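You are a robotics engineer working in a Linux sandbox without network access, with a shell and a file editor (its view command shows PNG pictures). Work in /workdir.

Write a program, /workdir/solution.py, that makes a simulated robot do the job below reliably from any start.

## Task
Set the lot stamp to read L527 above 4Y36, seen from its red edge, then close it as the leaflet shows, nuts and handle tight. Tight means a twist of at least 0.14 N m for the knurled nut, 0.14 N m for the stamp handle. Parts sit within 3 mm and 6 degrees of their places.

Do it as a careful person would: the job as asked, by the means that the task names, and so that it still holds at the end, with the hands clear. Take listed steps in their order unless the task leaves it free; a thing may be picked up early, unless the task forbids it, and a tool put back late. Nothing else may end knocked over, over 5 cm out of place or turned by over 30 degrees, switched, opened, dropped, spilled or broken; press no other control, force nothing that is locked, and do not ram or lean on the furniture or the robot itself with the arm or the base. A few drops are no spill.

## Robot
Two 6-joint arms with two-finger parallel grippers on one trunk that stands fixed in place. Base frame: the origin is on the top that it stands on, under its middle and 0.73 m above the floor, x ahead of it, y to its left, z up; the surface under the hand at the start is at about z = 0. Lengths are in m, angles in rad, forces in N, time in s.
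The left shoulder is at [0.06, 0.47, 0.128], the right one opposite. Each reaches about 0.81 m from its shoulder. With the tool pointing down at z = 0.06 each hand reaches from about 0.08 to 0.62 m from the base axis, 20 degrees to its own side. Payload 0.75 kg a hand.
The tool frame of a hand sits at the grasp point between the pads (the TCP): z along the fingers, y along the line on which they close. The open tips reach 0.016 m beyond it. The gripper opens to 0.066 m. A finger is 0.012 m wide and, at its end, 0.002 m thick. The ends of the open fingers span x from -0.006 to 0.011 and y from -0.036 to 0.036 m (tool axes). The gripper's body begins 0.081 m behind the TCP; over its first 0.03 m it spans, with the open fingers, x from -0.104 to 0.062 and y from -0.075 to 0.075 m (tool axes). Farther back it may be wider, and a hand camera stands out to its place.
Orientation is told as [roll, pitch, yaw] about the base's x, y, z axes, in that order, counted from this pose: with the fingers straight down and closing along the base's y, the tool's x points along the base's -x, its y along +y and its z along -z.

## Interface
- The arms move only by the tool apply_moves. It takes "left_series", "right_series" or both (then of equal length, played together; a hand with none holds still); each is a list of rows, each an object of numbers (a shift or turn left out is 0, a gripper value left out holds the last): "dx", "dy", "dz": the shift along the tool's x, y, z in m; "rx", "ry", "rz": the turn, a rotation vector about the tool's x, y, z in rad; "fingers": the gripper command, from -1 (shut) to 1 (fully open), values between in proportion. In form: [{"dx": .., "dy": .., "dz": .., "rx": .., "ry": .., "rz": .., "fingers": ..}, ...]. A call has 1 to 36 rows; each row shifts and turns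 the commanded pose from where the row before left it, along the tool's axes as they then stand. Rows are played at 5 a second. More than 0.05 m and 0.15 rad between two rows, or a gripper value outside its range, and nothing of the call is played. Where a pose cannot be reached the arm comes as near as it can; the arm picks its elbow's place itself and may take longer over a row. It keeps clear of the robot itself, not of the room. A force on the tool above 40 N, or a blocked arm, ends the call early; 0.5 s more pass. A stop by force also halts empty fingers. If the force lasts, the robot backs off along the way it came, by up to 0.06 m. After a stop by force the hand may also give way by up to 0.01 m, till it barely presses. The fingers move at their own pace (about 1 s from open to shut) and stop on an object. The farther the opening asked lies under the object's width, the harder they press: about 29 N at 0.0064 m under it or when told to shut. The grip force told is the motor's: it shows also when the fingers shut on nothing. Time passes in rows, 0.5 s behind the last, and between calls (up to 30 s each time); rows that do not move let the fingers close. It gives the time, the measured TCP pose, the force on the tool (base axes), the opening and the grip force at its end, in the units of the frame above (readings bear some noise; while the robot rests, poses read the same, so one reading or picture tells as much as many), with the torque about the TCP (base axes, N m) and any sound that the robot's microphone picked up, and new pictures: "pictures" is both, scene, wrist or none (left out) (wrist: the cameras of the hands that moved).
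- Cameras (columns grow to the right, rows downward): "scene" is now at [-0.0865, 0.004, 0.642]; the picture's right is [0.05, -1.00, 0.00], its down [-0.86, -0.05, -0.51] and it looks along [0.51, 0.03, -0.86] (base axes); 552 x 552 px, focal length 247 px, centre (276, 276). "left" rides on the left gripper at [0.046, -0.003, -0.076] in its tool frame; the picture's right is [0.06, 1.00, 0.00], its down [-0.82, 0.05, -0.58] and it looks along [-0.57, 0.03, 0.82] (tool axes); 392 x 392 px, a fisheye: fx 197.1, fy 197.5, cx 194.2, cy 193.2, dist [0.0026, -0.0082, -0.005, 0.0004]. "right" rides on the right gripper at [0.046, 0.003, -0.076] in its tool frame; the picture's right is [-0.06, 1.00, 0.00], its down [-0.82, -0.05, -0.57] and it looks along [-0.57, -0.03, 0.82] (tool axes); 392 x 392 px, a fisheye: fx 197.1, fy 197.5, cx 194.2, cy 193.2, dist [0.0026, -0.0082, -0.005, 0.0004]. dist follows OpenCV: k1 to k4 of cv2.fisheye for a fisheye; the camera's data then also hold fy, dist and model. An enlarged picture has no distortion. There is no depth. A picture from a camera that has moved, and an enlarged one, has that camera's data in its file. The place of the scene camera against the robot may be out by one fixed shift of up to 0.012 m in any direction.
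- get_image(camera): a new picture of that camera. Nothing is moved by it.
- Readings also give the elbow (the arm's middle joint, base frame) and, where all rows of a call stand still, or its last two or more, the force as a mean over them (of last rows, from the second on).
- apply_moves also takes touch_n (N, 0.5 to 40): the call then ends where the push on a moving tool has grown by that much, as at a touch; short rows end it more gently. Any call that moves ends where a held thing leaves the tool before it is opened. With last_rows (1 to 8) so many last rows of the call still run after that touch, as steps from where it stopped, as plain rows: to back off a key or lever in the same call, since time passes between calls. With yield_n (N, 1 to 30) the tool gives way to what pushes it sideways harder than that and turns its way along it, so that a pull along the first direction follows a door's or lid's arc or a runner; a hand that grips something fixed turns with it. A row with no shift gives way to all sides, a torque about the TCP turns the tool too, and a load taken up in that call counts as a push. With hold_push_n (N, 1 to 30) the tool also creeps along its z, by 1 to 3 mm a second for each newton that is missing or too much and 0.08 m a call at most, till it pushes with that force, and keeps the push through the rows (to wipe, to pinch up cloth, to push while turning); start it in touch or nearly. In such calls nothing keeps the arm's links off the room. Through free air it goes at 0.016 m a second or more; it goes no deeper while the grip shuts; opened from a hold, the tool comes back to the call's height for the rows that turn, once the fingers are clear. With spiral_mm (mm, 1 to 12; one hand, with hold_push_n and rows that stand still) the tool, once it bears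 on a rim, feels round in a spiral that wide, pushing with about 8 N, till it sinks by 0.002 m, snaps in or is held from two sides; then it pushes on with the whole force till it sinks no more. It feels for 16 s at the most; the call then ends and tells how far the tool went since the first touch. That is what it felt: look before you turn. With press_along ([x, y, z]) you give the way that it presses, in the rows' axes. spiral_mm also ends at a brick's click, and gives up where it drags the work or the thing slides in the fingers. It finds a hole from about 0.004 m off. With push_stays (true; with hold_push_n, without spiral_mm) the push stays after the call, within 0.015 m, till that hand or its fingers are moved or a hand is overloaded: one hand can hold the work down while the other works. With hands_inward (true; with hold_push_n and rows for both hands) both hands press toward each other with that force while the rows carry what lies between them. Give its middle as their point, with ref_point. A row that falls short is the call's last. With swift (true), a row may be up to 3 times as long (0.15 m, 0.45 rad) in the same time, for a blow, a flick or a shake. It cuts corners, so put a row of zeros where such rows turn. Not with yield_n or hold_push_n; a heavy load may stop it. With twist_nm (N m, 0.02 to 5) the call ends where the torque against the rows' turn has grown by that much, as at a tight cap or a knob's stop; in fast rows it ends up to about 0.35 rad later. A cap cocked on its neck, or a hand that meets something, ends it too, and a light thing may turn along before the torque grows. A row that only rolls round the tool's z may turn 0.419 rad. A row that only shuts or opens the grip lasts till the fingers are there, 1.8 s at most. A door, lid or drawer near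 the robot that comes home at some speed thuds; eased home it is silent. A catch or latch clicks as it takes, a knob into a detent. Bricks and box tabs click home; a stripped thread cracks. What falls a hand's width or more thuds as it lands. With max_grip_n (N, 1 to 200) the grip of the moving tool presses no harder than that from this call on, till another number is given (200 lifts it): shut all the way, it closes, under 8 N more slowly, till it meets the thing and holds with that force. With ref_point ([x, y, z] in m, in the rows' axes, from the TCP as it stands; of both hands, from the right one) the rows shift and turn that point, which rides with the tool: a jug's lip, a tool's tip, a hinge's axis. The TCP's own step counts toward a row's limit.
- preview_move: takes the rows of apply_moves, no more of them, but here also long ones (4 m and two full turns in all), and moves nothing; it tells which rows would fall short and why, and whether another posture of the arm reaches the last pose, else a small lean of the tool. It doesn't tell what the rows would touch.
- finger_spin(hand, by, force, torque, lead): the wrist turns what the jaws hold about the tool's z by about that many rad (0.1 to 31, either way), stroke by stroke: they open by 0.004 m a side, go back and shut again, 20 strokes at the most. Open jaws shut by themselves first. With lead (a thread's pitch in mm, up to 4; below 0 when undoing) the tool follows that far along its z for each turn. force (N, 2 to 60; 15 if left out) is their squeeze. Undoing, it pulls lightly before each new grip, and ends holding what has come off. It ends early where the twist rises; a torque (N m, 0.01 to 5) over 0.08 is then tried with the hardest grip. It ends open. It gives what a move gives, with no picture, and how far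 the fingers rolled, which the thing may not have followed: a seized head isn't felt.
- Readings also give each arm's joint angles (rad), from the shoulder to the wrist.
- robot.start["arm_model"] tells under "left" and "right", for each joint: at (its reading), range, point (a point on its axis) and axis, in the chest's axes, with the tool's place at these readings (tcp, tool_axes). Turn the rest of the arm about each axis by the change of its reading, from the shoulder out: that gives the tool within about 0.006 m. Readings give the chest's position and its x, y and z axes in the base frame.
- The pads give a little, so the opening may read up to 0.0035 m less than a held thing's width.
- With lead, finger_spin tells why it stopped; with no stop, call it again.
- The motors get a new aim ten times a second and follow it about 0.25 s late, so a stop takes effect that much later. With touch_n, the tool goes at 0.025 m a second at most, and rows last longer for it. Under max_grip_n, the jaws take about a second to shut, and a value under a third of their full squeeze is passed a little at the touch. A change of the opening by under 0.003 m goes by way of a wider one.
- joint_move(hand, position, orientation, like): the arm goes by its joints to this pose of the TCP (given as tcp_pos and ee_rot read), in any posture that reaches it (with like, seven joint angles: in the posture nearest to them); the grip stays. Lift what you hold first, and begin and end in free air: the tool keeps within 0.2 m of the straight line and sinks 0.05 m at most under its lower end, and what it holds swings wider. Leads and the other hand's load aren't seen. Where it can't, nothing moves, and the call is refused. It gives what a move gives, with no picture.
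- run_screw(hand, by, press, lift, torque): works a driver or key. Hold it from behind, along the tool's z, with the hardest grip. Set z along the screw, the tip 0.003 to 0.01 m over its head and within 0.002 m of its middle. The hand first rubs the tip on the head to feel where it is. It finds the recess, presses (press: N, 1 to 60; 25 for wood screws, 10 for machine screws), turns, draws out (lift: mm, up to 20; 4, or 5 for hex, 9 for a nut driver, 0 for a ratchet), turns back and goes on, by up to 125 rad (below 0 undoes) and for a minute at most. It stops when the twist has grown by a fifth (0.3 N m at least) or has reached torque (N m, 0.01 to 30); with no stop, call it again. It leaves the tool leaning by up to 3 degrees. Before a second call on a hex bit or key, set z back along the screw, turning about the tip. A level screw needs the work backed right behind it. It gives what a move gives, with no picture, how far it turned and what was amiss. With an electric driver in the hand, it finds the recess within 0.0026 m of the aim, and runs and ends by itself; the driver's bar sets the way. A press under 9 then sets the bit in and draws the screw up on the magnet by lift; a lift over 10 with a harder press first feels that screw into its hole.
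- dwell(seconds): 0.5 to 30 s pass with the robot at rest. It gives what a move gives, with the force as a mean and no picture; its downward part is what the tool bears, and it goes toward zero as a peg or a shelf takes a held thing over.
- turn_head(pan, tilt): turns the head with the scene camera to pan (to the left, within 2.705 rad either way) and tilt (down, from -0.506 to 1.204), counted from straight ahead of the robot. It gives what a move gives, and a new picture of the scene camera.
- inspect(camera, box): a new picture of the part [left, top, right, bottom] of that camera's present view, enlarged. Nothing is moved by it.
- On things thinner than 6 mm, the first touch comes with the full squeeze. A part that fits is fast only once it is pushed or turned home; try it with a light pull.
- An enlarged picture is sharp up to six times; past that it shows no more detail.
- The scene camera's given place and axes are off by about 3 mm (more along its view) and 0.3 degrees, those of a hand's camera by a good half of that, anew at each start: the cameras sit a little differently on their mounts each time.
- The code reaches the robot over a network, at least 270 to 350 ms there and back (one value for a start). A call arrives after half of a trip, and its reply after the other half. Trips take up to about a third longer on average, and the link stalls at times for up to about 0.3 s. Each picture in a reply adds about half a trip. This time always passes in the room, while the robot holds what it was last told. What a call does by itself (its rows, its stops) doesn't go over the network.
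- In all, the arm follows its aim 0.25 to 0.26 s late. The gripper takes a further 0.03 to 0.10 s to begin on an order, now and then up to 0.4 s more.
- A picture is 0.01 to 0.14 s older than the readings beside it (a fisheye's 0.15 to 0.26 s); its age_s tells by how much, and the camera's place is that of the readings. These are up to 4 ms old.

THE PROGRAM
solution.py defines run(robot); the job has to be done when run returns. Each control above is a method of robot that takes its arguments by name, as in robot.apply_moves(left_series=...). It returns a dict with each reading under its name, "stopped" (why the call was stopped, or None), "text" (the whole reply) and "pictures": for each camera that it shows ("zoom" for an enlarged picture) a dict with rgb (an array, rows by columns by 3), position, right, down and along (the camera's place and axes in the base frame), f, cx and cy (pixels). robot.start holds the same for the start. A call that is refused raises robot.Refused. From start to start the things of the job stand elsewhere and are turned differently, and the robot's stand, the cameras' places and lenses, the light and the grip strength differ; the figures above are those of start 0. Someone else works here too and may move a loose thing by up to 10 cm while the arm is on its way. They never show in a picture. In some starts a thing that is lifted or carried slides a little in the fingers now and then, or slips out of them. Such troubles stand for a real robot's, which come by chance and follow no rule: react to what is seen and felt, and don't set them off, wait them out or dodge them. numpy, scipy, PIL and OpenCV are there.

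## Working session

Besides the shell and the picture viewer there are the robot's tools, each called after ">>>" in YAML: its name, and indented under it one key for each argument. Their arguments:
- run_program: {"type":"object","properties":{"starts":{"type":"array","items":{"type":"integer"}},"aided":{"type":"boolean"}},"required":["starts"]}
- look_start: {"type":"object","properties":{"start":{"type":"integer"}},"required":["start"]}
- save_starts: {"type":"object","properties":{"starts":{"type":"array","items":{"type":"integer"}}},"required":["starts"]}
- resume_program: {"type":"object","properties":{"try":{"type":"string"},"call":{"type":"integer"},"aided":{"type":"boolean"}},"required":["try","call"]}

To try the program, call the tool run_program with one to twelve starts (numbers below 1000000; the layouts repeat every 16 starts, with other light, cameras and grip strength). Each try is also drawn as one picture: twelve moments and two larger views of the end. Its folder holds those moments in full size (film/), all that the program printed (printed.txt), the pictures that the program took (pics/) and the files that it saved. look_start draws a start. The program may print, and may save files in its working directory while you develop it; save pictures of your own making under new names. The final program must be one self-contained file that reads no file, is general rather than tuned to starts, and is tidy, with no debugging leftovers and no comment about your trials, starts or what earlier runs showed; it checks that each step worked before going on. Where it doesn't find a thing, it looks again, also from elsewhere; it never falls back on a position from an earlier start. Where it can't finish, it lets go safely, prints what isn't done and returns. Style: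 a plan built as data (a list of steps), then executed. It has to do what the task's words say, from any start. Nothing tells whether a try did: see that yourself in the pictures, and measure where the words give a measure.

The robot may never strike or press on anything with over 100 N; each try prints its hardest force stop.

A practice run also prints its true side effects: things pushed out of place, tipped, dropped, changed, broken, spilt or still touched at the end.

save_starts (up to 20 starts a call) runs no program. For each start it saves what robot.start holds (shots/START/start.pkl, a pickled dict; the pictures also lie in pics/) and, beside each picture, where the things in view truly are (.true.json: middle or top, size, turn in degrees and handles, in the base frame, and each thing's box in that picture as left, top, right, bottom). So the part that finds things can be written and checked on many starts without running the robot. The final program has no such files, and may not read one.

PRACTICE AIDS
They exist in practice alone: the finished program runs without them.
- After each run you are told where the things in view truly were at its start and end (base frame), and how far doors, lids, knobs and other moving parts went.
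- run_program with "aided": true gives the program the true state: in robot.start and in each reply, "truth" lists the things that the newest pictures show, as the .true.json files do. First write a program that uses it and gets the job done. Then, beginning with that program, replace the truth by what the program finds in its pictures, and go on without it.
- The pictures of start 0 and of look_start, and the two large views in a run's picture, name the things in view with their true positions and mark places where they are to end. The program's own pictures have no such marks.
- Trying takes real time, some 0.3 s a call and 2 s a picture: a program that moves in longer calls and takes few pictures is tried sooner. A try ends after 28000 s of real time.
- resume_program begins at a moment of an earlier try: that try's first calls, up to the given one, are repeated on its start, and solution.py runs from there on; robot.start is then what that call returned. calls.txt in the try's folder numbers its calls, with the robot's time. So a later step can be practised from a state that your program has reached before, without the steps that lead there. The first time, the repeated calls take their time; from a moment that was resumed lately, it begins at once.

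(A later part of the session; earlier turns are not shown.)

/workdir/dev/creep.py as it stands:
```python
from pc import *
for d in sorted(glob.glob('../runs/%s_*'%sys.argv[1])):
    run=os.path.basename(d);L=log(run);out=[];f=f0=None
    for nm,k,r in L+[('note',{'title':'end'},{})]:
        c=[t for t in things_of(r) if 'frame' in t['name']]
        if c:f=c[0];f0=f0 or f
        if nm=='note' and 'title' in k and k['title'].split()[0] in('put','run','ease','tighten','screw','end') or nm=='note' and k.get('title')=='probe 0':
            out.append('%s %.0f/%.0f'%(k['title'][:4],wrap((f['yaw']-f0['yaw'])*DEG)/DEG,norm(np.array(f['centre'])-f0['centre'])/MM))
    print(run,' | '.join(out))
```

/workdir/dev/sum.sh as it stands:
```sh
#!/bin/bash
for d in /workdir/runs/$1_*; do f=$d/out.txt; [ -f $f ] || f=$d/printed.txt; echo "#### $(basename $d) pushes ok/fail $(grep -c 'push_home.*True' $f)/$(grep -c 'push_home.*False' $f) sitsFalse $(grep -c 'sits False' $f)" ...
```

>>> run_program:
  starts: [156,157,158,159,161,163,165,167,179,162]
  aided: true

```text
start 156: the program ran to its end; ended at 2164 s after 1106 calls; force stops 0; side effects: none; picture: runs/027_start156/film.png
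truly, at the start (base frame, m): stamp frame middle [0.231, 0.021, 0.024], turned -154.0 degrees; two type middle [0.371, 0.264, 0.022], turned -35.0 degrees; three type middle [0.333, 0.125, 0.014], turned -10.0 degrees; four type middle [0.426, -0.02, 0.014], turned 85.0 degrees; five type middle [0.143, 0.166, 0.014], turned 40.0 degrees; six type middle [0.569, 0.303, 0.014], turned -137.0 degrees; seven type middle [0.366, 0.346, 0.022], turned 44.0 degrees; letter l type middle [0.405, 0.054, 0.014], turned -84.0 degrees; letter y type middle [0.457, 0.319, 0.022], turned 150.0 degrees; stamp back plate middle [0.26, -0.208, 0.022], turned -98.0 degrees; knurled nut middle [0.181, -0.326, 0.015], turned 97.0 degrees; knurled nut middle [0.523, -0.323, 0.007], turned 149.0 degrees; stamp handle middle [0.404, -0.309, 0.037], turned 108.0 degrees; nine type middle [0.324, 0.229, 0.022], turned -92.0 degrees; eight type middle [0.326, 0.289, 0.022], turned -92.0 degrees; lot stamp leaflet middle [0.583, -0.04, 0.133], turned -90.0 degrees
truly, at the end (base frame, m): stamp frame middle [0.231, 0.023, 0.024], turned -158.0 degrees; two type middle [0.229, -0.003, 0.015], turned -158.0 degrees; three type middle [0.213, 0.037, 0.015], turned -158.0 degrees; four type middle [0.255, 0.055, 0.015], turned -158.0 degrees; five type middle [0.25, 0.005, 0.015], turned -158.0 degrees; seven type middle [0.208, -0.011, 0.015], turned -158.0 degrees; letter l type middle [0.272, 0.014, 0.015], turned -158.0 degrees; letter y type middle [0.233, 0.046, 0.015], turned -158.0 degrees; stamp back plate middle [0.231, 0.022, 0.045], turned 23.0 degrees; knurled nut middle [0.289, 0.045, 0.041], turned 164.0 degrees; knurled nut middle [0.174, -0.002, 0.041], turned -65.0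 degrees; stamp handle middle [0.231, 0.022, 0.078], turned 147.0 degrees; letter m type middle [0.243, 0.352, 0.022], turned -92.0 degrees; lot stamp parts board middle [0.322, -0.374, 0.004], turned -95.0 degrees; blue jersey middle [0.092, -0.84, 0.022], its own corners (two of the hem, then the upper outer ends) [[0.142, -0.817, 0.003], [0.088, -0.846, 0.002], [0.059, -0.778, 0.001], [0.135, -0.955, 0.002]], the middle of its top edge [0.046, -0.875, 0.002], 22% lying open; lot stamp parts board middle [0.327, 0.319, 0.007], turned -92.0 degrees

start 157: the program ran to its end; ended at 2663 s after 1360 calls; force stops 0; side effects: none; picture: runs/027_start157/film.png
truly, at the start (base frame, m): stamp frame middle [0.157, 0.027, 0.024], turned 99.0 degrees; two type middle [0.407, 0.505, 0.011], turned 31.0 degrees; three type middle [0.387, 0.537, 0.014], turned -59.0 degrees; four type middle [0.339, 0.326, 0.022], turned 83.0 degrees; five type middle [0.421, 0.063, 0.014], turned 160.0 degrees; six type middle [0.337, 0.122, 0.014], turned -47.0 degrees; seven type middle [0.527, 0.267, 0.022], turned 112.0 degrees; letter l type middle [0.247, 0.331, 0.022], turned -159.0 degrees; letter y type middle [0.331, 0.501, 0.009], turned -75.0 degrees; stamp back plate middle [0.293, -0.178, 0.024], turned -17.0 degrees; knurled nut middle [0.477, 0.048, 0.007], turned -178.0 degrees; knurled nut middle [0.346, -0.373, 0.015], turned -157.0 degrees; stamp handle middle [0.294, -0.348, 0.037], turned -61.0 degrees; nine type middle [0.383, 0.235, 0.022], turned -90.0 degrees; eight type middle [0.383, 0.295, 0.022], turned -90.0 degrees; lot stamp parts board middle [0.383, 0.325, 0.007], turned -90.0 degrees
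truly, at the end (base frame, m): stamp frame middle [0.157, 0.026, 0.024], turned 97.0 degrees; two type middle [0.132, 0.034, 0.015], turned 97.0 degrees; three type middle [0.175, 0.04, 0.015], turned 97.0 degrees; four type middle [0.181, -0.005, 0.015], turned 97.0 degrees; five type middle [0.135, 0.012, 0.015], turned 97.0 degrees; six type middle [0.173, 0.062, 0.015], turned 97.0 degrees; seven type middle [0.129, 0.057, 0.015], turned 97.0 degrees; letter l type middle [0.138, -0.011, 0.015], turned 97.0 degrees; letter y type middle [0.178, 0.017, 0.015], turned 97.0 degrees; stamp back plate middle [0.155, 0.026, 0.045], turned -83.0 degrees; knurled nut middle [0.163, -0.036, 0.041], turned 164.0 degrees; knurled nut middle [0.148, 0.087, 0.041], turned 85.0 degrees; stamp handle middle [0.155, 0.027, 0.078], turned 2.0 degrees; blue jersey middle [0.141, -0.79, 0.022], its own corners (two of the hem, then the upper outer ends) [[0.191, -0.767, 0.003], [0.137, -0.796, 0.002], [0.109, -0.728, 0.001], [0.185, -0.905, 0.002]], the middle of its top edge [0.096, -0.825, 0.002], 22% lying open; letter m type middle [0.298, 0.355, 0.022], turned -90.0 degrees; lot stamp parts board middle [0.383, 0.325, 0.007], turned -90.0 degrees

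start 158: the program ran to its end; ended at 2104 s after 1098 calls; force stops 0; side effects: none; picture: runs/027_start158/film.png
truly, at the start (base frame, m): stamp frame middle [0.241, 0.028, 0.024], turned 180.0 degrees; two type middle [0.503, 0.523, 0.014], turned -143.0 degrees; three type middle [0.481, 0.197, 0.022], turned 165.0 degrees; four type middle [0.26, 0.247, 0.022], turned 89.0 degrees; five type middle [0.338, 0.106, 0.014], turned 144.0 degrees; six type middle [0.378, 0.498, 0.014], turned 135.0 degrees; seven type middle [0.434, 0.332, 0.022], turned -12.0 degrees; letter l type middle [0.26, 0.354, 0.022], turned 57.0 degrees; letter y type middle [0.238, 0.143, 0.014], turned 6.0 degrees; stamp back plate middle [0.209, -0.142, 0.022], turned 93.0 degrees; knurled nut middle [0.455, -0.274, 0.015], turned 37.0 degrees; knurled nut middle [0.418, -0.056, 0.007], turned 17.0 degrees; stamp handle middle [0.393, -0.224, 0.037], turned 164.0 degrees; nine type middle [0.383, 0.235, 0.022], turned -90.0 degrees; eight type middle [0.383, 0.295, 0.022], turned -90.0 degrees; lot stamp parts board middle [0.383, 0.325, 0.007], turned -90.0 degrees
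truly, at the end (base frame, m): stamp frame middle [0.241, 0.029, 0.024], turned 176.0 degrees; two type middle [0.228, 0.006, 0.015], turned 176.0 degrees; three type middle [0.231, 0.049, 0.015], turned 176.0 degrees; four type middle [0.276, 0.046, 0.015], turned 176.0 degrees; five type middle [0.251, 0.005, 0.015], turned 176.0 degrees; six type middle [0.208, 0.051, 0.015], turned 176.0 degrees; seven type middle [0.205, 0.008, 0.015], turned 176.0 degrees; letter l type middle [0.274, 0.003, 0.015], turned 176.0 degrees; letter y type middle [0.253, 0.048, 0.015], turned 176.0 degrees; stamp back plate middle [0.241, 0.028, 0.045], turned 176.0 degrees; knurled nut middle [0.179, 0.031, 0.041], turned 67.0 degrees; knurled nut middle [0.303, 0.023, 0.041], turned -30.0 degrees; stamp handle middle [0.241, 0.028, 0.078], turned -93.0 degrees; blue jersey middle [0.142, -0.79, 0.022], its own corners (two of the hem, then the upper outer ends) [[0.192, -0.767, 0.003], [0.138, -0.796, 0.002], [0.109, -0.728, 0.001], [0.185, -0.905, 0.002]], the middle of its top edge [0.096, -0.825, 0.002], 22% lying open; letter m type middle [0.298, 0.355, 0.022], turned -90.0 degrees; lot stamp parts board middle [0.383, 0.325, 0.007], turned -90.0 degrees

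start 159: the program ran to its end; ended at 2884 s after 1420 calls; force stops 0; side effects: none; picture: runs/027_start159/film.png
truly, at the start (base frame, m): stamp frame middle [0.168, -0.112, 0.024], turned -173.0 degrees; two type middle [0.029, 0.201, 0.014], turned 101.0 degrees; three type middle [0.067, 0.13, 0.014], turned 81.0 degrees; four type middle [0.402, -0.063, 0.014], turned -100.0 degrees; five type middle [0.34, -0.059, 0.014], turned -36.0 degrees; six type middle [0.28, 0.073, 0.014], turned 54.0 degrees; seven type middle [0.231, 0.175, 0.022], turned 149.0 degrees; letter l type middle [0.423, 0.266, 0.022], turned -116.0 degrees; letter y type middle [0.223, 0.111, 0.014], turned -11.0 degrees; stamp back plate middle [0.201, -0.473, 0.024], turned 84.0 degrees; knurled nut middle [0.365, 0.071, 0.007], turned 97.0 degrees; knurled nut middle [0.321, -0.007, 0.007], turned 110.0 degrees; stamp handle middle [0.189, -0.261, 0.037], turned -133.0 degrees; lot stamp parts board middle [0.283, 0.275, 0.007], turned -90.0 degrees; eight type middle [0.283, 0.245, 0.022], turned -90.0 degrees; letter m type middle [0.198, 0.305, 0.022], turned -90.0 degrees
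truly, at the end (base frame, m): stamp frame middle [0.169, -0.114, 0.024], turned -175.0 degrees; two type middle [0.16, -0.138, 0.015], turned -175.0 degrees; four type middle [0.202, -0.09, 0.015], turned -175.0 degrees; five type middle [0.183, -0.136, 0.015], turned -175.0 degrees; six type middle [0.133, -0.096, 0.015], turned -175.0 degrees; seven type middle [0.137, -0.14, 0.015], turned -175.0 degrees; letter l type middle [0.205, -0.134, 0.015], turned -175.0 degrees; letter y type middle [0.179, -0.092, 0.015], turned -175.0 degrees; stamp back plate middle [0.168, -0.115, 0.045], turned -175.0 degrees; knurled nut middle [0.107, -0.121, 0.041], turned 105.0 degrees; knurled nut middle [0.231, -0.11, 0.041], turned 55.0 degrees; stamp handle middle [0.169, -0.115, 0.078], turned 37.0 degrees; lot stamp parts board middle [0.271, -0.388, 0.004], turned -93.0 degrees; letter m type middle [0.198, 0.305, 0.022], turned -90.0 degrees; carton of brown buttons middle [0.597, -0.494, 0.495], turned -87.0 degrees; lot stamp parts board middle [0.283, 0.275, 0.007], turned -90.0 degrees

start 161: the program ran to its end; ended at 2603 s after 1309 calls; force stops 0; side effects: none; picture: runs/027_start161/film.png
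truly, at the start (base frame, m): stamp frame middle [0.175, -0.047, 0.024], turned 52.0 degrees; two type middle [0.455, 0.051, 0.014], turned -44.0 degrees; three type middle [0.186, 0.293, 0.009], turned 165.0 degrees; four type middle [0.432, 0.368, 0.022], turned -9.0 degrees; five type middle [0.269, 0.399, 0.022], turned 156.0 degrees; six type middle [0.133, 0.196, 0.014], turned 14.0 degrees; seven type middle [0.52, 0.343, 0.022], turned -103.0 degrees; letter l type middle [0.286, 0.117, 0.014], turned 103.0 degrees; letter y type middle [0.206, 0.078, 0.014], turned 90.0 degrees; stamp back plate middle [0.218, -0.309, 0.023], turned -33.0 degrees; knurled nut middle [0.418, -0.33, 0.015], turned -75.0 degrees; knurled nut middle [0.476, -0.056, 0.007], turned -57.0 degrees; stamp handle middle [0.134, -0.182, 0.029], turned 89.0 degrees; nine type middle [0.383, 0.235, 0.022], turned -90.0 degrees; eight type middle [0.383, 0.295, 0.022], turned -90.0 degrees; lot stamp parts board middle [0.383, 0.325, 0.007], turned -90.0 degrees
truly, at the end (base frame, m): stamp frame middle [0.175, -0.048, 0.024], turned 53.0 degrees; two type middle [0.163, -0.024, 0.015], turned 53.0 degrees; three type middle [0.199, -0.051, 0.015], turned 53.0 degrees; four type middle [0.171, -0.088, 0.015], turned 53.0 degrees; five type middle [0.15, -0.043, 0.015], turned 53.0 degrees; six type middle [0.212, -0.032, 0.015], turned 53.0 degrees; seven type middle [0.178, -0.006, 0.015], turned 53.0 degrees; letter l type middle [0.136, -0.061, 0.015], turned 53.0 degrees; letter y type middle [0.185, -0.069, 0.015], turned 53.0 degrees; stamp back plate middle [0.174, -0.046, 0.045], turned 53.0 degrees; knurled nut middle [0.137, -0.096, 0.041], turned -127.0 degrees;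 knurled nut middle [0.211, 0.003, 0.041], turned -163.0 degrees; stamp handle middle [0.174, -0.046, 0.078], turned 15.0 degrees; letter m type middle [0.298, 0.355, 0.022], turned -90.0 degrees; blue jersey middle [0.142, -0.79, 0.022], its own corners (two of the hem, then the upper outer ends) [[0.192, -0.767, 0.003], [0.138, -0.796, 0.002], [0.109, -0.728, 0.001], [0.185, -0.905, 0.002]], the middle of its top edge [0.096, -0.825, 0.002], 22% lying open; lot stamp parts board middle [0.383, 0.325, 0.007], turned -90.0 degrees

start 163: the program ran to its end; ended at 2591 s after 1233 calls; force stops 0; side effects: none; picture: runs/027_start163/film.png
truly, at the start (base frame, m): stamp frame middle [0.427, 0.097, 0.024], turned -61.0 degrees; two type middle [0.327, 0.214, 0.014], turned 140.0 degrees; three type middle [0.497, 0.364, 0.022], turned 125.0 degrees; four type middle [0.346, 0.42, 0.022], turned -110.0 degrees; five type middle [0.313, 0.577, 0.014], turned -23.0 degrees; six type middle [0.275, 0.543, 0.011], turned -173.0 degrees; seven type middle [0.508, 0.552, 0.014], turned -156.0 degrees; letter l type middle [0.441, 0.376, 0.022], turned -87.0 degrees; letter y type middle [0.27, 0.064, 0.014], turned 170.0 degrees; stamp back plate middle [0.447, -0.208, 0.024], turned 84.0 degrees; knurled nut middle [0.223, 0.008, 0.007], turned 169.0 degrees; knurled nut middle [0.124, -0.257, 0.007], turned 47.0 degrees; stamp handle middle [0.468, -0.396, 0.029], turned 65.0 degrees; lot stamp parts board middle [0.347, -0.192, 0.004], turned -81.0 degrees; nine type middle [0.383, 0.285, 0.022], turned -90.0 degrees; eight type middle [0.383, 0.345, 0.022], turned -90.0 degrees
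truly, at the end (base frame, m): stamp frame middle [0.417, 0.11, 0.024], turned -61.0 degrees; two type middle [0.443, 0.111, 0.015], turned -61.0 degrees; three type middle [0.405, 0.09, 0.015], turned -61.0 degrees; four type middle [0.383, 0.13, 0.015], turned -61.0 degrees; five type middle [0.432, 0.131, 0.015], turned -61.0 degrees; six type middle [0.416, 0.07, 0.015], turned -61.0 degrees; letter l type middle [0.421, 0.151, 0.015], turned -61.0 degrees; letter y type middle [0.394, 0.11, 0.015], turned -61.0 degrees; stamp back plate middle [0.418, 0.111, 0.045], turned 119.0 degrees; knurled nut middle [0.388, 0.165, 0.041], turned 91.0 degrees; knurled nut middle [0.448, 0.056, 0.041], turned -118.0 degrees; stamp handle middle [0.417, 0.111, 0.078], turned -41.0 degrees; blue jersey middle [0.142, -0.74, 0.022], its own corners (two of the hem, then the upper outer ends) [[0.192, -0.717, 0.003], [0.138, -0.746, 0.002], [0.109, -0.678, 0.001], [0.185, -0.855, 0.002]], the middle of its top edge [0.096, -0.775, 0.002], 22% lying open; letter m type middle [0.298, 0.405, 0.022], turned -90.0 degrees; lot stamp parts board middle [0.383, 0.375, 0.007], turned -90.0 degrees; eight type middle [0.383, 0.345, 0.022], turned -90.0 degrees

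start 165: the program ran to its end; ended at 1452 s after 726 calls; force stops 0; side effects: none; picture: runs/027_start165/film.png
truly, at the start (base frame, m): stamp frame middle [0.159, -0.067, 0.024], turned -29.0 degrees; two type middle [0.382, 0.361, 0.022], turned -64.0 degrees; three type middle [0.411, 0.49, 0.014], turned 97.0 degrees; four type middle [0.359, 0.408, 0.022], turned 176.0 degrees; five type middle [0.107, 0.141, 0.014], turned 77.0 degrees; six type middle [0.308, 0.492, 0.014], turned -32.0 degrees; seven type middle [0.217, 0.254, 0.022], turned 15.0 degrees; letter l type middle [0.453, 0.441, 0.014], turned 42.0 degrees; letter y type middle [0.406, 0.076, 0.014], turned 141.0 degrees; stamp back plate middle [0.227, -0.272, 0.024], turned -94.0 degrees; knurled nut middle [0.397, -0.075, 0.007], turned -170.0 degrees; knurled nut middle [0.435, -0.032, 0.007], turned -115.0 degrees; stamp handle middle [0.382, -0.402, 0.037], turned 102.0 degrees; nine type middle [0.333, 0.185, 0.022], turned -90.0 degrees; eight type middle [0.333, 0.245, 0.022], turned -90.0 degrees; lot stamp parts board middle [0.333, 0.275, 0.007], turned -90.0 degrees
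truly, at the end (base frame, m): stamp frame middle [0.159, -0.068, 0.024], turned -28.0 degrees; two type middle [0.181, -0.053, 0.015], turned -28.0 degrees; three type middle [0.16, -0.09, 0.015], turned -28.0 degrees; four type middle [0.12, -0.069, 0.015], turned -28.0 degrees; five type middle [0.161, -0.042, 0.015], turned -28.0 degrees; six type middle [0.181, -0.102, 0.015], turned -28.0 degrees; seven type middle [0.201, -0.064, 0.015], turned -29.0 degrees; letter y type middle [0.139, -0.08, 0.015], turned -28.0 degrees; stamp back plate middle [0.16, -0.065, 0.045], turned -28.0 degrees; knurled nut middle [0.106, -0.037, 0.047], turned -109.0 degrees; knurled nut middle [0.435, -0.032, 0.007], turned -115.0 degrees; stamp handle middle [0.382, -0.402, 0.037], turned 102.0 degrees; lot stamp parts board middle [0.329, -0.38, 0.004], turned -89.0 degrees; letter m type middle [0.248, 0.305, 0.022], turned -90.0 degrees; blue jersey middle [0.091, -0.84, 0.022], its own corners (two of the hem, then the upper outer ends) [[0.141, -0.817, 0.003], [0.087, -0.846, 0.002], [0.059, -0.778, 0.001], [0.135, -0.955, 0.002]], the middle of its top edge [0.046, -0.875, 0.002], 22% lying open; lot stamp parts board middle [0.333, 0.275, 0.007], turned -90.0 degrees

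start 167: the program ran to its end; ended at 1323 s after 545 calls; force stops 0; side effects: none; picture: runs/027_start167/film.png
truly, at the start (base frame, m): stamp frame middle [0.196, -0.01, 0.024], turned -10.0 degrees; two type middle [0.54, 0.341, 0.014], turned -112.0 degrees; three type middle [0.303, 0.246, 0.022], turned 179.0 degrees; four type middle [0.452, 0.303, 0.022], turned 178.0 degrees; five type middle [0.083, 0.262, 0.014], turned -117.0 degrees; six type middle [0.239, 0.209, 0.014], turned 176.0 degrees; seven type middle [0.491, 0.305, 0.014], turned 122.0 degrees; letter l type middle [0.247, 0.53, 0.014], turned -28.0 degrees; letter y type middle [0.288, 0.589, 0.014], turned 87.0 degrees; stamp back plate middle [0.388, -0.093, 0.021], turned -179.0 degrees; knurled nut middle [0.39, 0.103, 0.007], turned -128.0 degrees; knurled nut middle [0.131, -0.185, 0.007], turned -178.0 degrees; stamp handle middle [0.351, -0.286, 0.037], turned -73.0 degrees; nine type middle [0.333, 0.285, 0.022], turned -90.0 degrees; lot stamp parts board middle [0.333, -0.255, 0.004], turned -90.0 degrees; lot stamp leaflet middle [0.583, 0.06, 0.133], turned -90.0 degrees
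truly, at the end (base frame, m): stamp frame middle [0.196, -0.01, 0.024], turned -10.0 degrees; two type middle [0.54, 0.341, 0.014], turned -112.0 degrees; three type middle [0.303, 0.246, 0.022], turned 179.0 degrees; four type middle [0.452, 0.303, 0.022], turned 178.0 degrees; five type middle [0.187, 0.006, 0.026], turned -8.0 degrees; six type middle [0.239, 0.209, 0.014], turned 176.0 degrees; seven type middle [0.491, 0.305, 0.014], turned 122.0 degrees; letter l type middle [0.166, 0.019, 0.015], turned -11.0 degrees; letter y type middle [0.288, 0.589, 0.014], turned 87.0 degrees; stamp back plate middle [0.388, -0.093, 0.021], turned -179.0 degrees; knurled nut middle [0.39, 0.103, 0.007], turned -128.0 degrees; knurled nut middle [0.131, -0.185, 0.007], turned -178.0 degrees; stamp handle middle [0.351, -0.286, 0.037], turned -73.0 degrees; letter m type middle [0.248, 0.405, 0.022], turned -90.0 degrees; blue jersey middle [0.091, -0.74, 0.022], its own corners (two of the hem, then the upper outer ends) [[0.141, -0.717, 0.003], [0.087, -0.746, 0.002], [0.059, -0.678, 0.001], [0.135, -0.855, 0.002]], the middle of its top edge [0.046, -0.775, 0.002], 22% lying open; lot stamp parts board middle [0.333, 0.375, 0.007], turned -90.0 degrees

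start 179: the program ran to its end; ended at 1506 s after 605 calls; force stops 0; side effects: none; picture: runs/027_start179/film.png
truly, at the start (base frame, m): stamp frame middle [0.427, 0.096, 0.024], turned -61.0 degrees; two type middle [0.327, 0.214, 0.014], turned 140.0 degrees; three type middle [0.497, 0.364, 0.022], turned 125.0 degrees; four type middle [0.346, 0.42, 0.022], turned -110.0 degrees; five type middle [0.313, 0.577, 0.014], turned -23.0 degrees; six type middle [0.275, 0.542, 0.011], turned -173.0 degrees; seven type middle [0.508, 0.552, 0.014], turned -157.0 degrees; letter l type middle [0.441, 0.376, 0.022], turned -87.0 degrees; letter y type middle [0.27, 0.064, 0.014], turned 170.0 degrees; stamp back plate middle [0.447, -0.208, 0.024], turned 84.0 degrees; knurled nut middle [0.223, 0.008, 0.007], turned 169.0 degrees; knurled nut middle [0.124, -0.257, 0.007], turned 47.0 degrees; stamp handle middle [0.468, -0.396, 0.029], turned 65.0 degrees; nine type middle [0.383, 0.285, 0.022], turned -90.0 degrees; eight type middle [0.383, 0.345, 0.022], turned -90.0 degrees; lot stamp parts board middle [0.383, 0.375, 0.007], turned -90.0 degrees
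truly, at the end (base frame, m): stamp frame middle [0.427, 0.096, 0.024], turned -61.0 degrees; two type middle [0.453, 0.097, 0.015], turned -61.0 degrees; three type middle [0.415, 0.076, 0.015], turned -61.0 degrees; four type middle [0.392, 0.117, 0.015], turned -61.0 degrees; five type middle [0.442, 0.118, 0.015], turned -61.0 degrees; six type middle [0.428, 0.06, 0.024], turned -74.0 degrees; seven type middle [0.465, 0.077, 0.015], turned -62.0 degrees; letter l type middle [0.431, 0.138, 0.015], turned -61.0 degrees; letter y type middle [0.404, 0.096, 0.015], turned -61.0 degrees; stamp back plate middle [0.447, -0.208, 0.024], turned 84.0 degrees; knurled nut middle [0.223, 0.008, 0.007], turned 169.0 degrees; knurled nut middle [0.124, -0.257, 0.007], turned 47.0 degrees; stamp handle middle [0.468, -0.396, 0.029], turned 65.0 degrees; blue jersey middle [0.141, -0.74, 0.022], its own corners (two of the hem, then the upper outer ends) [[0.191, -0.717, 0.003], [0.137, -0.746, 0.002], [0.109, -0.678, 0.001], [0.185, -0.855, 0.002]], the middle of its top edge [0.096, -0.775, 0.002], 22% lying open; letter m type middle [0.298, 0.405, 0.022], turned -90.0 degrees; lot stamp parts board middle [0.383, 0.375, 0.007], turned -90.0 degrees

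start 162: the program ran to its end; ended at 2796 s after 1340 calls; force stops 0; side effects: none; picture: runs/027_start162/film.png
truly, at the start (base frame, m): stamp frame middle [0.369, -0.019, 0.024], turned -92.0 degrees; two type middle [0.365, 0.518, 0.014], turned 99.0 degrees; three type middle [0.178, 0.244, 0.014], turned 2.0 degrees; four type middle [0.449, 0.048, 0.014], turned -114.0 degrees; five type middle [0.569, 0.325, 0.014], turned 89.0 degrees; six type middle [0.197, 0.182, 0.014], turned -82.0 degrees; seven type middle [0.099, 0.299, 0.014], turned -49.0 degrees; letter l type middle [0.419, 0.099, 0.014], turned 19.0 degrees; letter y type middle [0.675, 0.315, 0.014], turned -151.0 degrees; stamp back plate middle [0.287, -0.266, 0.024], turned -79.0 degrees; knurled nut middle [0.248, -0.131, 0.007], turned 116.0 degrees; knurled nut middle [0.429, -0.25, 0.015], turned 69.0 degrees; stamp handle middle [0.266, -0.507, 0.029], turned -129.0 degrees; lot stamp parts board middle [0.383, -0.305, 0.004], turned -90.0 degrees; nine type middle [0.383, 0.235, 0.022], turned -90.0 degrees; eight type middle [0.383, 0.295, 0.022], turned -90.0 degrees
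truly, at the end (base frame, m): stamp frame middle [0.37, -0.018, 0.024], turned -92.0 degrees; two type middle [0.393, -0.03, 0.015], turned -93.0 degrees; three type middle [0.349, -0.028, 0.015], turned -93.0 degrees; four type middle [0.351, 0.017, 0.015], turned -92.0 degrees; six type middle [0.348, -0.051, 0.015], turned -92.0 degrees; seven type middle [0.392, -0.053, 0.015], turned -92.0 degrees; letter l type middle [0.394, 0.016, 0.015], turned -92.0 degrees; letter y type middle [0.35, -0.006, 0.015], turned -92.0 degrees; stamp back plate middle [0.371, -0.017, 0.045], turned 88.0 degrees; knurled nut middle [0.374, 0.044, 0.041], turned 21.0 degrees; knurled nut middle [0.369, -0.08, 0.041], turned 61.0 degrees; stamp handle middle [0.371, -0.017, 0.078], turned 63.0 degrees; blue jersey middle [0.142, -0.79, 0.022], its own corners (two of the hem, then the upper outer ends) [[0.192, -0.767, 0.003], [0.138, -0.796, 0.002], [0.109, -0.728, 0.001], [0.185, -0.905, 0.002]], the middle of its top edge [0.096, -0.825, 0.002], 22% lying open; letter m type middle [0.298, 0.355, 0.022], turned -90.0 degrees; lot stamp parts board middle [0.383, 0.325, 0.007], turned -90.0 degrees; eight type middle [0.383, 0.295, 0.022], turned -90.0 degrees
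```

```bash
cd /workdir; dev/sum.sh 027; cd dev; python3 creep.py 027
```

```text
#### 027_start156 pushes ok/fail 12/0 sitsFalse 0
408     [408 t736] DROP back plate
408 Could not put on the back plate: the back plate has left the fingers.
645     [645 t1244] DROP nut
645 Could not run the second nut down: the nut has left the fingers.
1100 The stamp is set and closed.
#### 027_start157 pushes ok/fail 12/2 sitsFalse 1
502     [502 t946] DROP back plate
502 Could not put on the back plate: the back plate has left the fingers.
610     [610 t1143] DROP nut
610 Could not run the first nut nearly down: the nut has left the fingers.
1207     [1207 t2346] DROP handle
1207 Could not screw the handle tight: the handle has left the fingers.
1354 The stamp is set and closed.
#### 027_start158 pushes ok/fail 12/0 sitsFalse 0
372     [372 t652] DROP back plate
372 Could not put on the back plate: the back plate has left the fingers.
409 Could not put on the back plate: the fingers did not get round the back plate.
501     [501 t875] DROP nut
501 Could not run the first nut nearly down: the nut has left the fingers.
1092 The stamp is set and closed.
#### 027_start159 pushes ok/fail 12/0 sitsFalse 0
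181     [181 t383] DROP type 2
181 Could not set the 2: the type 2 has left the fingers.
541 Could not put on the back plate: the back plate sits badly in the fingers.
545     [545 t1092] DROP back plate
545 Could not put on the back plate: the back plate has left the fingers.
642     [642 t1281] DROP nut
642 Could not run the first nut nearly down: the nut has left the fingers.
677 Could not run the first nut nearly down: the nut is not where it was.
1244     [1244 t2512] DROP handle
1244 Could not screw the handle tight: the handle has left the fingers.
1414 The stamp is set and closed.
#### 027_start161 pushes ok/fail 12/1 sitsFalse 0
321     [321 t619] DROP type
321 Could not set the 3: the type has left the fingers.
525     [525 t970] DROP back plate
525 Could not put on the back plate: the back plate has left the fingers.
604     [604 t1122] DROP nut
604 Could not run the first nut nearly down: the nut has left the fingers.
1127     [1127 t2219] DROP handle
1127 Could not screw the handle tight: the handle has left the fingers.
1304 The stamp is set and closed.
#### 027_start162 pushes ok/fail 12/1 sitsFalse 0
83 Could not set the L: the type L is not where it was.
312     [312 t651] DROP type 4
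312 Could not set the 4: the type 4 has left the fingers.
803     [803 t1669] DROP nut
803 Could not run the second nut down: the nut has left the fingers.
1334 The stamp is set and closed.
#### 027_start163 pushes ok/fail 12/0 sitsFalse 2
411     [411 t806] DROP back plate
411 Could not put on the back plate: the back plate has left the fingers.
516     [516 t1024] DROP nut
516 Could not run the first nut nearly down: the nut has left the fingers.
1049     [1049 t2164] DROP handle
1049 Could not screw the handle tight: the handle has left the fingers.
1228 The stamp is set and closed.
#### 027_start165 pushes ok/fail 10/0 sitsFalse 0
414     [414 t837] DROP back plate
414 Could not put on the back plate: the back plate has left the fingers.
508 Could not run the first nut nearly down: no hand can turn the nut.
536 Could not run the first nut nearly down: no hand can turn the nut.
568 Could not run the first nut nearly down: no hand can turn the nut.
598 Could not run the first nut nearly down: no hand can turn the nut.
628 Could not run the first nut nearly down: no hand can turn the nut.
656 Could not run the first nut nearly down: no hand can turn the nut.
688 Could not run the first nut nearly down: no hand can turn the nut.
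718 Could not run the first nut nearly down: no hand can turn the nut.
718 Not done: run the first nut nearly down; run the second nut down; ease the second nut and tighten the first; tighten the second nut; tig
#### 027_start167 pushes ok/fail 1/0 sitsFalse 0
128     [128 t270] DROP type 5
128 Could not set the 5: the type 5 has left the fingers.
187 Could not set the 5: no hand can take the type.
247 Could not set the 5: no hand can take the type.
305 Could not set the 5: no hand can take the type.
363 Could not set the 5: no hand can take the type.
419 Could not set the 5: no hand can take the type.
479 Could not set the 5: no hand can take the type.
537 Could not set the 5: no hand can take the type.
537 Not done: set the 5; set the 2; set the 7; set the 4; set the Y; set the 3; set the 6; proofread the types; put on the back plate; draw 
#### 027_start179 pushes ok/fail 7/0 sitsFalse 0
344     [344 t680] DROP type 6
344 Could not set the 6: the type 6 has left the fingers.
376 Could not set the 6: the type is not where it was.
410 Could not set the 6: the fingers did not get round the type.
440 Could not set the 6: the left hand cannot get over the type.
485 Could not set the 6: no hand can take the type.
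528 Could not set the 6: no hand can take the type.
556 Could not set the 6: no hand can take the type.
597 Could not set the 6: the type is not where it was.
597 Not done: set the 6; proofread the types; put on the back plate; draw the stamp within easy reach; run the first nut nearly down; run th
027_start156 put  0/0 | run  0/0 | run  -1/2 | ease -1/1 | tigh -1/1 | tigh -2/1 | scre -2/1 | end -4/2
027_start157 put  0/0 | run  0/0 | run  0/1 | ease 0/1 | tigh -2/1 | tigh -2/1 | scre -2/1 | end -2/1
027_start158 put  0/0 | run  0/1 | run  -1/1 | ease -2/2 | tigh -3/1 | tigh -3/1 | scre -4/1 | end -4/1
027_start159 put  -1/0 | run  0/0 | run  -1/1 | ease -1/1 | tigh -1/0 | tigh -1/0 | scre -1/0 | end -2/2
027_start161 put  0/0 | run  0/0 | run  2/3 | ease 2/2 | tigh 2/2 | tigh 2/2 | scre 2/2 | end 1/1
027_start162 put  0/0 | run  0/0 | run  -1/1 | ease 0/2 | tigh -1/2 | tigh -1/2 | scre 0/2 | end 0/1
027_start163 put  0/0 | run  0/18 | run  0/18 | ease 0/16 | tigh 0/16 | tigh 0/16 | scre -1/15 | end 0/16
027_start165 put  0/0 | run  0/0 | end 1/1
027_start167 end 0/0
027_start179 end 0/0
```

```bash
cd /workdir && cat mk.sh && wc -l src/* && cat src/i_job.py
```

```text
#!/bin/sh
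cd /workdir; cat src/*.py "$@" > solution.py; python3 -m py_compile solution.py; date
    84 src/a_geom.py
   152 src/b_shapes.py
   178 src/c_view.py
   290 src/d_arm.py
   178 src/e_bench.py
   142 src/e_signs.py
   204 src/f_survey.py
   498 src/g_hand.py
   107 src/h_route.py
   288 src/i_job.py
  2121 total


# ---------------------------------------------------------------- the job

VIEWPOINTS = [(0.24, 0, 0, 0), (0.19, 70, 0, 0), (0.22, 140, 20, 40), (0.23, 30, 25, -70),  # distance, yaw,
              (0.26, 0, 30, 0), (0.23, -30, 25, 70), (0.22, -140, 20, -40), (0.19, -70, 0, 0)]  # lean, its side


class Job:
    """The steps of the plan. Each raises Setback unless it has seen or felt that it worked."""

    def __init__(self, robot):
        self.robot, self.bench = robot, Bench()
        self.hands = [Hand(robot, name, self.bench) for name in ("left", "right")]
        self.out = None                            # the hand that is over the bench
        self.head_error = np.zeros(3)              # where the hands find things, less where the head sees them
        self.fitted = {}
        self.attempt = 0

    def bring_out(self, hand):
        if self.out not in (None, hand):
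            self.out.park()
        self.out = hand
        return hand

    def hands_near(self, thing):
        return sorted(self.hands, key=lambda hand: abs(norm(thing.middle - hand.links.shoulder) - 0.2))

    def hand_over(self, thing):
        """A hand that can look at a thing, if possible the one that is out."""
        handy = self.out and norm(thing.middle - self.out.links.shoulder) < 0.55
        return self.out if handy else self.bring_out(self.hands_near(thing)[0])

    def free_hand(self):
        """Put down whatever is in the fingers, or let go of it where it is."""
        hand = self.out
        if hand is None:
            return
        hand.send([], rest=5)
        with contextlib.suppress(Setback):
            if hand.holds() and hand.held.seat is None:
                hand.rise(0.03)
            else:
                hand.let_go()
        if hand.holds():
            hand.set_down(Router([hand], hand.held).unloading(hand), look=False)

    def recover(self):
        self.free_hand()
        self.look_over()

    # -- getting ready

    def raise_hands(self):
        for hand in self.hands:
            hand.relax()
            hand.go(hand.lifted(hand.tool, 0.28))

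    def look_over(self):
        """Find everything on the bench anew, with both arms out of the way."""
        for hand in self.hands:
            hand.park(PARKING[self.attempt // 2 % 2])
        self.out, bench, stamp = None, self.bench, self.bench.stamp
        survey = Survey(overhead(self.robot), [hand.links.shoulder for hand in self.hands], self.head_error)
        cover, bench.things = bench.cover, []
        bench.fixtures, bench.boards = survey.fixtures(), survey.boards()
        seen = survey.parts(PLATES, bench) if cover is not bench.frame else survey.frame(bench, stamp)
        bench.things = stamp or seen[:1]
        if not bench.things:
            raise Setback("the frame is not to be seen")
        if not stamp:
            bench.frame, bench.frame.seat = seen[0], np.eye(4)
        elif seen:
            poses = [seen[0].pose @ flat([0, 0, 0], turn) for turn in cover.kind.turns]
            T = min(poses, key=lambda T: norm(gap(T, cover.pose)[3:]))
            middle = survey.view.ground(survey.view.project(T[:3, 3]), cover.seat[2, 3])
            bench.move_stamp(cover, flat(middle, yaw_of(T)))
            cover.seen_by = None
        for kind in (PLATES, HANDLES, NUTS, TYPES):
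            bench.things += survey.parts(kind, bench) if kind is not bench.cover.kind else []

    def calibrate(self, rank):
        """Look at the frame from several sides to learn how far an arm's readings are out."""
        frame = self.bench.frame
        hand = self.bring_out(self.hands_near(frame)[rank])
        prior, sightings, fingers_seen = frame.pose, [], False
        hand.offsets, hand.mount = np.zeros(6), hand.seen_mount
        for distance, yaw, lean, side in VIEWPOINTS:
            T = hand.viewpoint(frame.middle, distance, [yaw], lean * DEG * rot(side * DEG * Z) @ -Y, floor=0.085)
            if T is None:
                continue
            hand.travel(T, opening=FULL_OPENING)
            fingers_seen = fingers_seen or hand.find_fingers()
            reach, turn = (0.045, 9) if len(sightings) < 2 else (0.012, 3)
            view = hand.look_round(FRAME, frame.pose, reach / 2)
            guesses = [frame.pose @ flat([0, 0, 0], a * DEG) for a in sorted(range(-turn, turn + 1, 3), key=abs)]
            fit = gauge(view, FRAME, guesses, reach, [0.02] * 3 + [0.1] * 3, hand.hiding(frame))
            if fit.match > 0.5 and fit.count > 150:
                sightings.append((hand.q, view.camera, fit))
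                frame.pose, misfit = hand.calibrate(sightings, prior, np.array([3 - rank, 3 - rank, 0.5, 1, 1, 5]) * MM)
                if misfit > 2.5:
                    raise Setback("the frame has moved")
        if len(sightings) < 4:
            raise Setback(f"the {hand.name} hand's camera did not find the frame")
        if rank == 0:
            self.head_error = gap(frame.pose, prior)[:3] * [1, 1, 0]
            self.bench.shift(self.head_error)

    # -- fitting the parts

    def hunt(self, place):
        """Search with a hand's camera for parts that the head has not made out; yields whenever one turns up."""
        bench, kind = self.bench, place.kind
        while bench.hunches.get(kind):
            hunch = bench.hunches[kind].pop(0)
            with contextlib.suppress(Setback):
                yield self.hand_over(hunch).scout(hunch)
        hand = self.hand_over(bench.frame)
        hand.hover(bench.frame)
        spots = carry(bench.frame.pose, np.array(list(itertools.product(range(-66, 67, 33), (-30, 0, 30), [0]))) * MM)
        seat = raised(place.poses(bench.frame)[0], kind.thread)
        for T in [seat] + [pose(spot + bench.floor_at(spot) * Z) for spot in spots]:
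            thing = hand.make_out(Thing(kind, T), thorough=False)
            if thing.sureness() > 1.6 * GOOD_MATCH[kind.shape] and bench.room(thing.middle[None])[0] > -4 * MM:
                yield bench.note(thing)

    def choose(self, place):
        """The loose part for a place; failing that, one whose sign does not show or may have been misread."""
        def rank(thing):
            doubts = sum(norm(blank - thing.middle) < 0.02 for blank in self.bench.blanks)
            return (doubts + 1.5 * (thing.sign != place.sign), thing.legibility,
                    norm(thing.middle - place.poses(self.bench.frame)[0][:3, 3]))

        for _ in itertools.chain([None], self.hunt(place)):
            things = [thing for thing in self.bench.loose if thing.kind is place.kind
                      and (thing.sign == place.sign or not thing.seen_by
                           or thing.sign is None and tilt_of(thing.pose) > 30 * DEG)]
            if things:
                return min(things, key=rank)
        raise Setback(f"the {place} is not to be seen")

    def in_the_way(self, place, wanted):
        """Some other loose thing that lies where a part has to go."""
        kind = place.kind
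        body = np.concatenate([kind.shape.middle + share * (kind.skin - kind.shape.middle) for share in (0.3, 0.7, 1)])
        points = carry(place.poses(self.bench.frame)[0], body)
        return next((other for other in self.bench.loose if other is not wanted
                     and other.shape.distance(carry(inv(other.pose), points)).min() < 3 * MM), None)

    def confirm(self, thing, place):
        """Count a part that is at its place as fitted if it looks so, or else find out how it lies."""
        frame = self.bench.frame
        if thing.kind is not PLATES:
            self.out.examine_stamp()
        if self.out.sits(thing, place):
            thing.pose = raised(place.nearest(frame, thing.pose), thing.thread_left)
            thing.seat, self.fitted[place] = inv(frame.pose) @ thing.pose, thing
        else:
            self.out.scout(thing)

    def fit(self, place):
        """Take the right part to its place, turning it or passing it on by way of the bench where need be."""
        for _ in range(16):
            if place in self.fitted:
                return self.fitted[place]
            wanted = self.choose(place)
            thing = self.in_the_way(place, wanted) or wanted
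            goals = place.poses(self.bench.frame) if thing is wanted else []
            if not thing.seen_by:
                self.hand_over(thing).scout(thing)
            else:
                leg = Router(self.hands, thing, whim=min(0.5 * self.attempt, 2), seed=self.attempt).first_leg(goals)
                hand = self.bring_out(leg.hand)
                hand.grasp(thing, leg.grip, leg.side_room)
                hand.rise(0.02)
                if leg.fitting:
                    hand.insert(place, leg.target)
                else:
                    hand.set_down(leg.target)
            for _ in range(2):
                if goals and place not in self.fitted and norm(gap(thing.pose, goals[0])[:3]) < 0.02:
                    self.confirm(thing, place)
        raise Setback(f"the {place} does not get to its place")

    def check(self, places):
        """Look over some fitted parts, and see again to those that do not sit right."""
        hand = self.hand_over(self.bench.frame)
        hand.hover(self.bench.frame)
        hand.examine_stamp()
        for place, thing in list(self.fitted.items()):
            if place in places and not hand.sits(thing, place):
                del self.fitted[place]
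                thing.seat = thing.seen_by = None
        for place in places:
            self.fit(place)

    def handy_shift(self, places):
        """The least slide of the stamp over the free bench that spares the arms from stretching to some places."""
        bench = self.bench
        tools = [pointing(carry(place.poses(bench.frame)[0], place.kind.hold) + PAD * Z, 0) for place in places]
        rim = carry(bench.frame.pose, FRAME.points[FRAME.points[:, 2] < 5 * MM])
        wanted = min(0.025, bench.room(rim, bench.stamp).min() - MM)

        def cost(shift):
            slack = min(max(hand.links.slack(pose(shift) @ T) for hand in self.hands) for T in tools)
            return norm(shift) + 0.015 * shift.any() + np.interp(slack, [-0.2, 0.012, 0.03], [2, 0.04, 0])

        shifts = [length * MM * rot(way * DEG * Z) @ X for length in range(0, 121, 5) for way in range(0, 360, 15)]
        return next(shift for shift in sorted(shifts, key=cost)
                    if all(bench.room(rim + share * shift, bench.stamp).min() > wanted for share in (0.5, 1)))

    def draw_near(self, places):
        """Slide the stamp by its back plate if some places on it are hard to reach."""
        plate, shift = self.fit(BACK), self.handy_shift(places)
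        leg = Router(self.hands, plate).leg(plate.pose, [pose(shift) @ plate.pose])
        if shift.any() and leg.hand and self.attempt < 3:
            hand = self.bring_out(leg.hand)
            hand.grasp(plate, leg.grip, leg.side_room)
            hand.slide(pose(shift) @ plate.pose)
            self.bench.move_stamp(plate, plate.pose)
            self.check([BACK])

    def turner(self, thing):
        hand = max(self.hands, key=lambda hand: len(hand.rolls(thing)) * (1.3 if hand is self.out else 1))
        if len(hand.rolls(thing)) < 6:
            raise Setback(f"no hand can turn the {thing}")
        return self.bring_out(hand)

    def screw(self, place, twist, short=-np.inf):
        if self.attempt and place in self.fitted:
            self.check([place])
        thing = self.fit(place)
        self.turner(thing).screw(thing, place, twist, short)

    def relieve(self, place, other):
        """Ease the other nut, which levers the plate up against this one, and then tighten this one."""
        thing = self.fit(other)
        self.turner(thing).unscrew(thing, 2.0)
        self.screw(place, TIGHT)


SNUG, TIGHT = 0.11, 0.14 + 0.1                     # N m; tight leaves a margin for the wrist's friction
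LETTERING = [Place(TYPES, (x, y, 0), sign) for (x, y), sign in zip(POCKETS, "L527" "4Y36")]
BACK = Place(PLATES, (0, 0, 28))
FIRST_NUT, SECOND_NUT = (Place(NUTS, (x, y, 34)) for x, y in STUDS)
GRIP = Place(HANDLES, (0, 0, 48))

PLAN = [
    ("raise the hands", Job.raise_hands),
    ("look over the bench", Job.look_over),
    ("calibrate the nearer arm", Job.calibrate, 0),
    ("calibrate the other arm", Job.calibrate, 1),
    *[(f"set the {place.sign}", Job.fit, place) for place in LETTERING],
    ("proofread the types", Job.check, LETTERING),
    ("put on the back plate", Job.fit, BACK),
    ("draw the stamp within easy reach", Job.draw_near, [FIRST_NUT, SECOND_NUT, GRIP]),
    # Either nut alone would lever the plate off the types, so they come down by turns.
    ("run the first nut nearly down", Job.screw, FIRST_NUT, SNUG, 0.2 * MM),
    ("run the second nut down", Job.screw, SECOND_NUT, SNUG),
    ("ease the second nut and tighten the first", Job.relieve, FIRST_NUT, SECOND_NUT),
    ("tighten the second nut", Job.screw, SECOND_NUT, TIGHT),
    ("tighten the first nut once more", Job.screw, FIRST_NUT, TIGHT),
    ("screw the handle tight", Job.screw, GRIP, TIGHT),
]
ATTEMPTS = 8


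def carry_out(job, title, action, *arguments):
    for job.attempt in range(ATTEMPTS):
        try:
            if job.attempt:
                job.recover()
            action(job, *arguments)
            return True
        except (Setback, job.robot.Refused) as trouble:
            print(f"Could not {title}: {trouble}.")
    return False


def run(robot):
    job = Job(robot)
    undone = list(itertools.dropwhile(lambda step: carry_out(job, *step), PLAN))
    for tidy in [job.free_hand] * bool(undone) + [hand.park for hand in job.hands]:
        try:
            tidy()
        except (Setback, robot.Refused) as trouble:
            print(f"While clearing the hands: {trouble}.")
    print("Not done: " + "; ".join(step[0] for step in undone) if undone else "The stamp is set and closed.")
```

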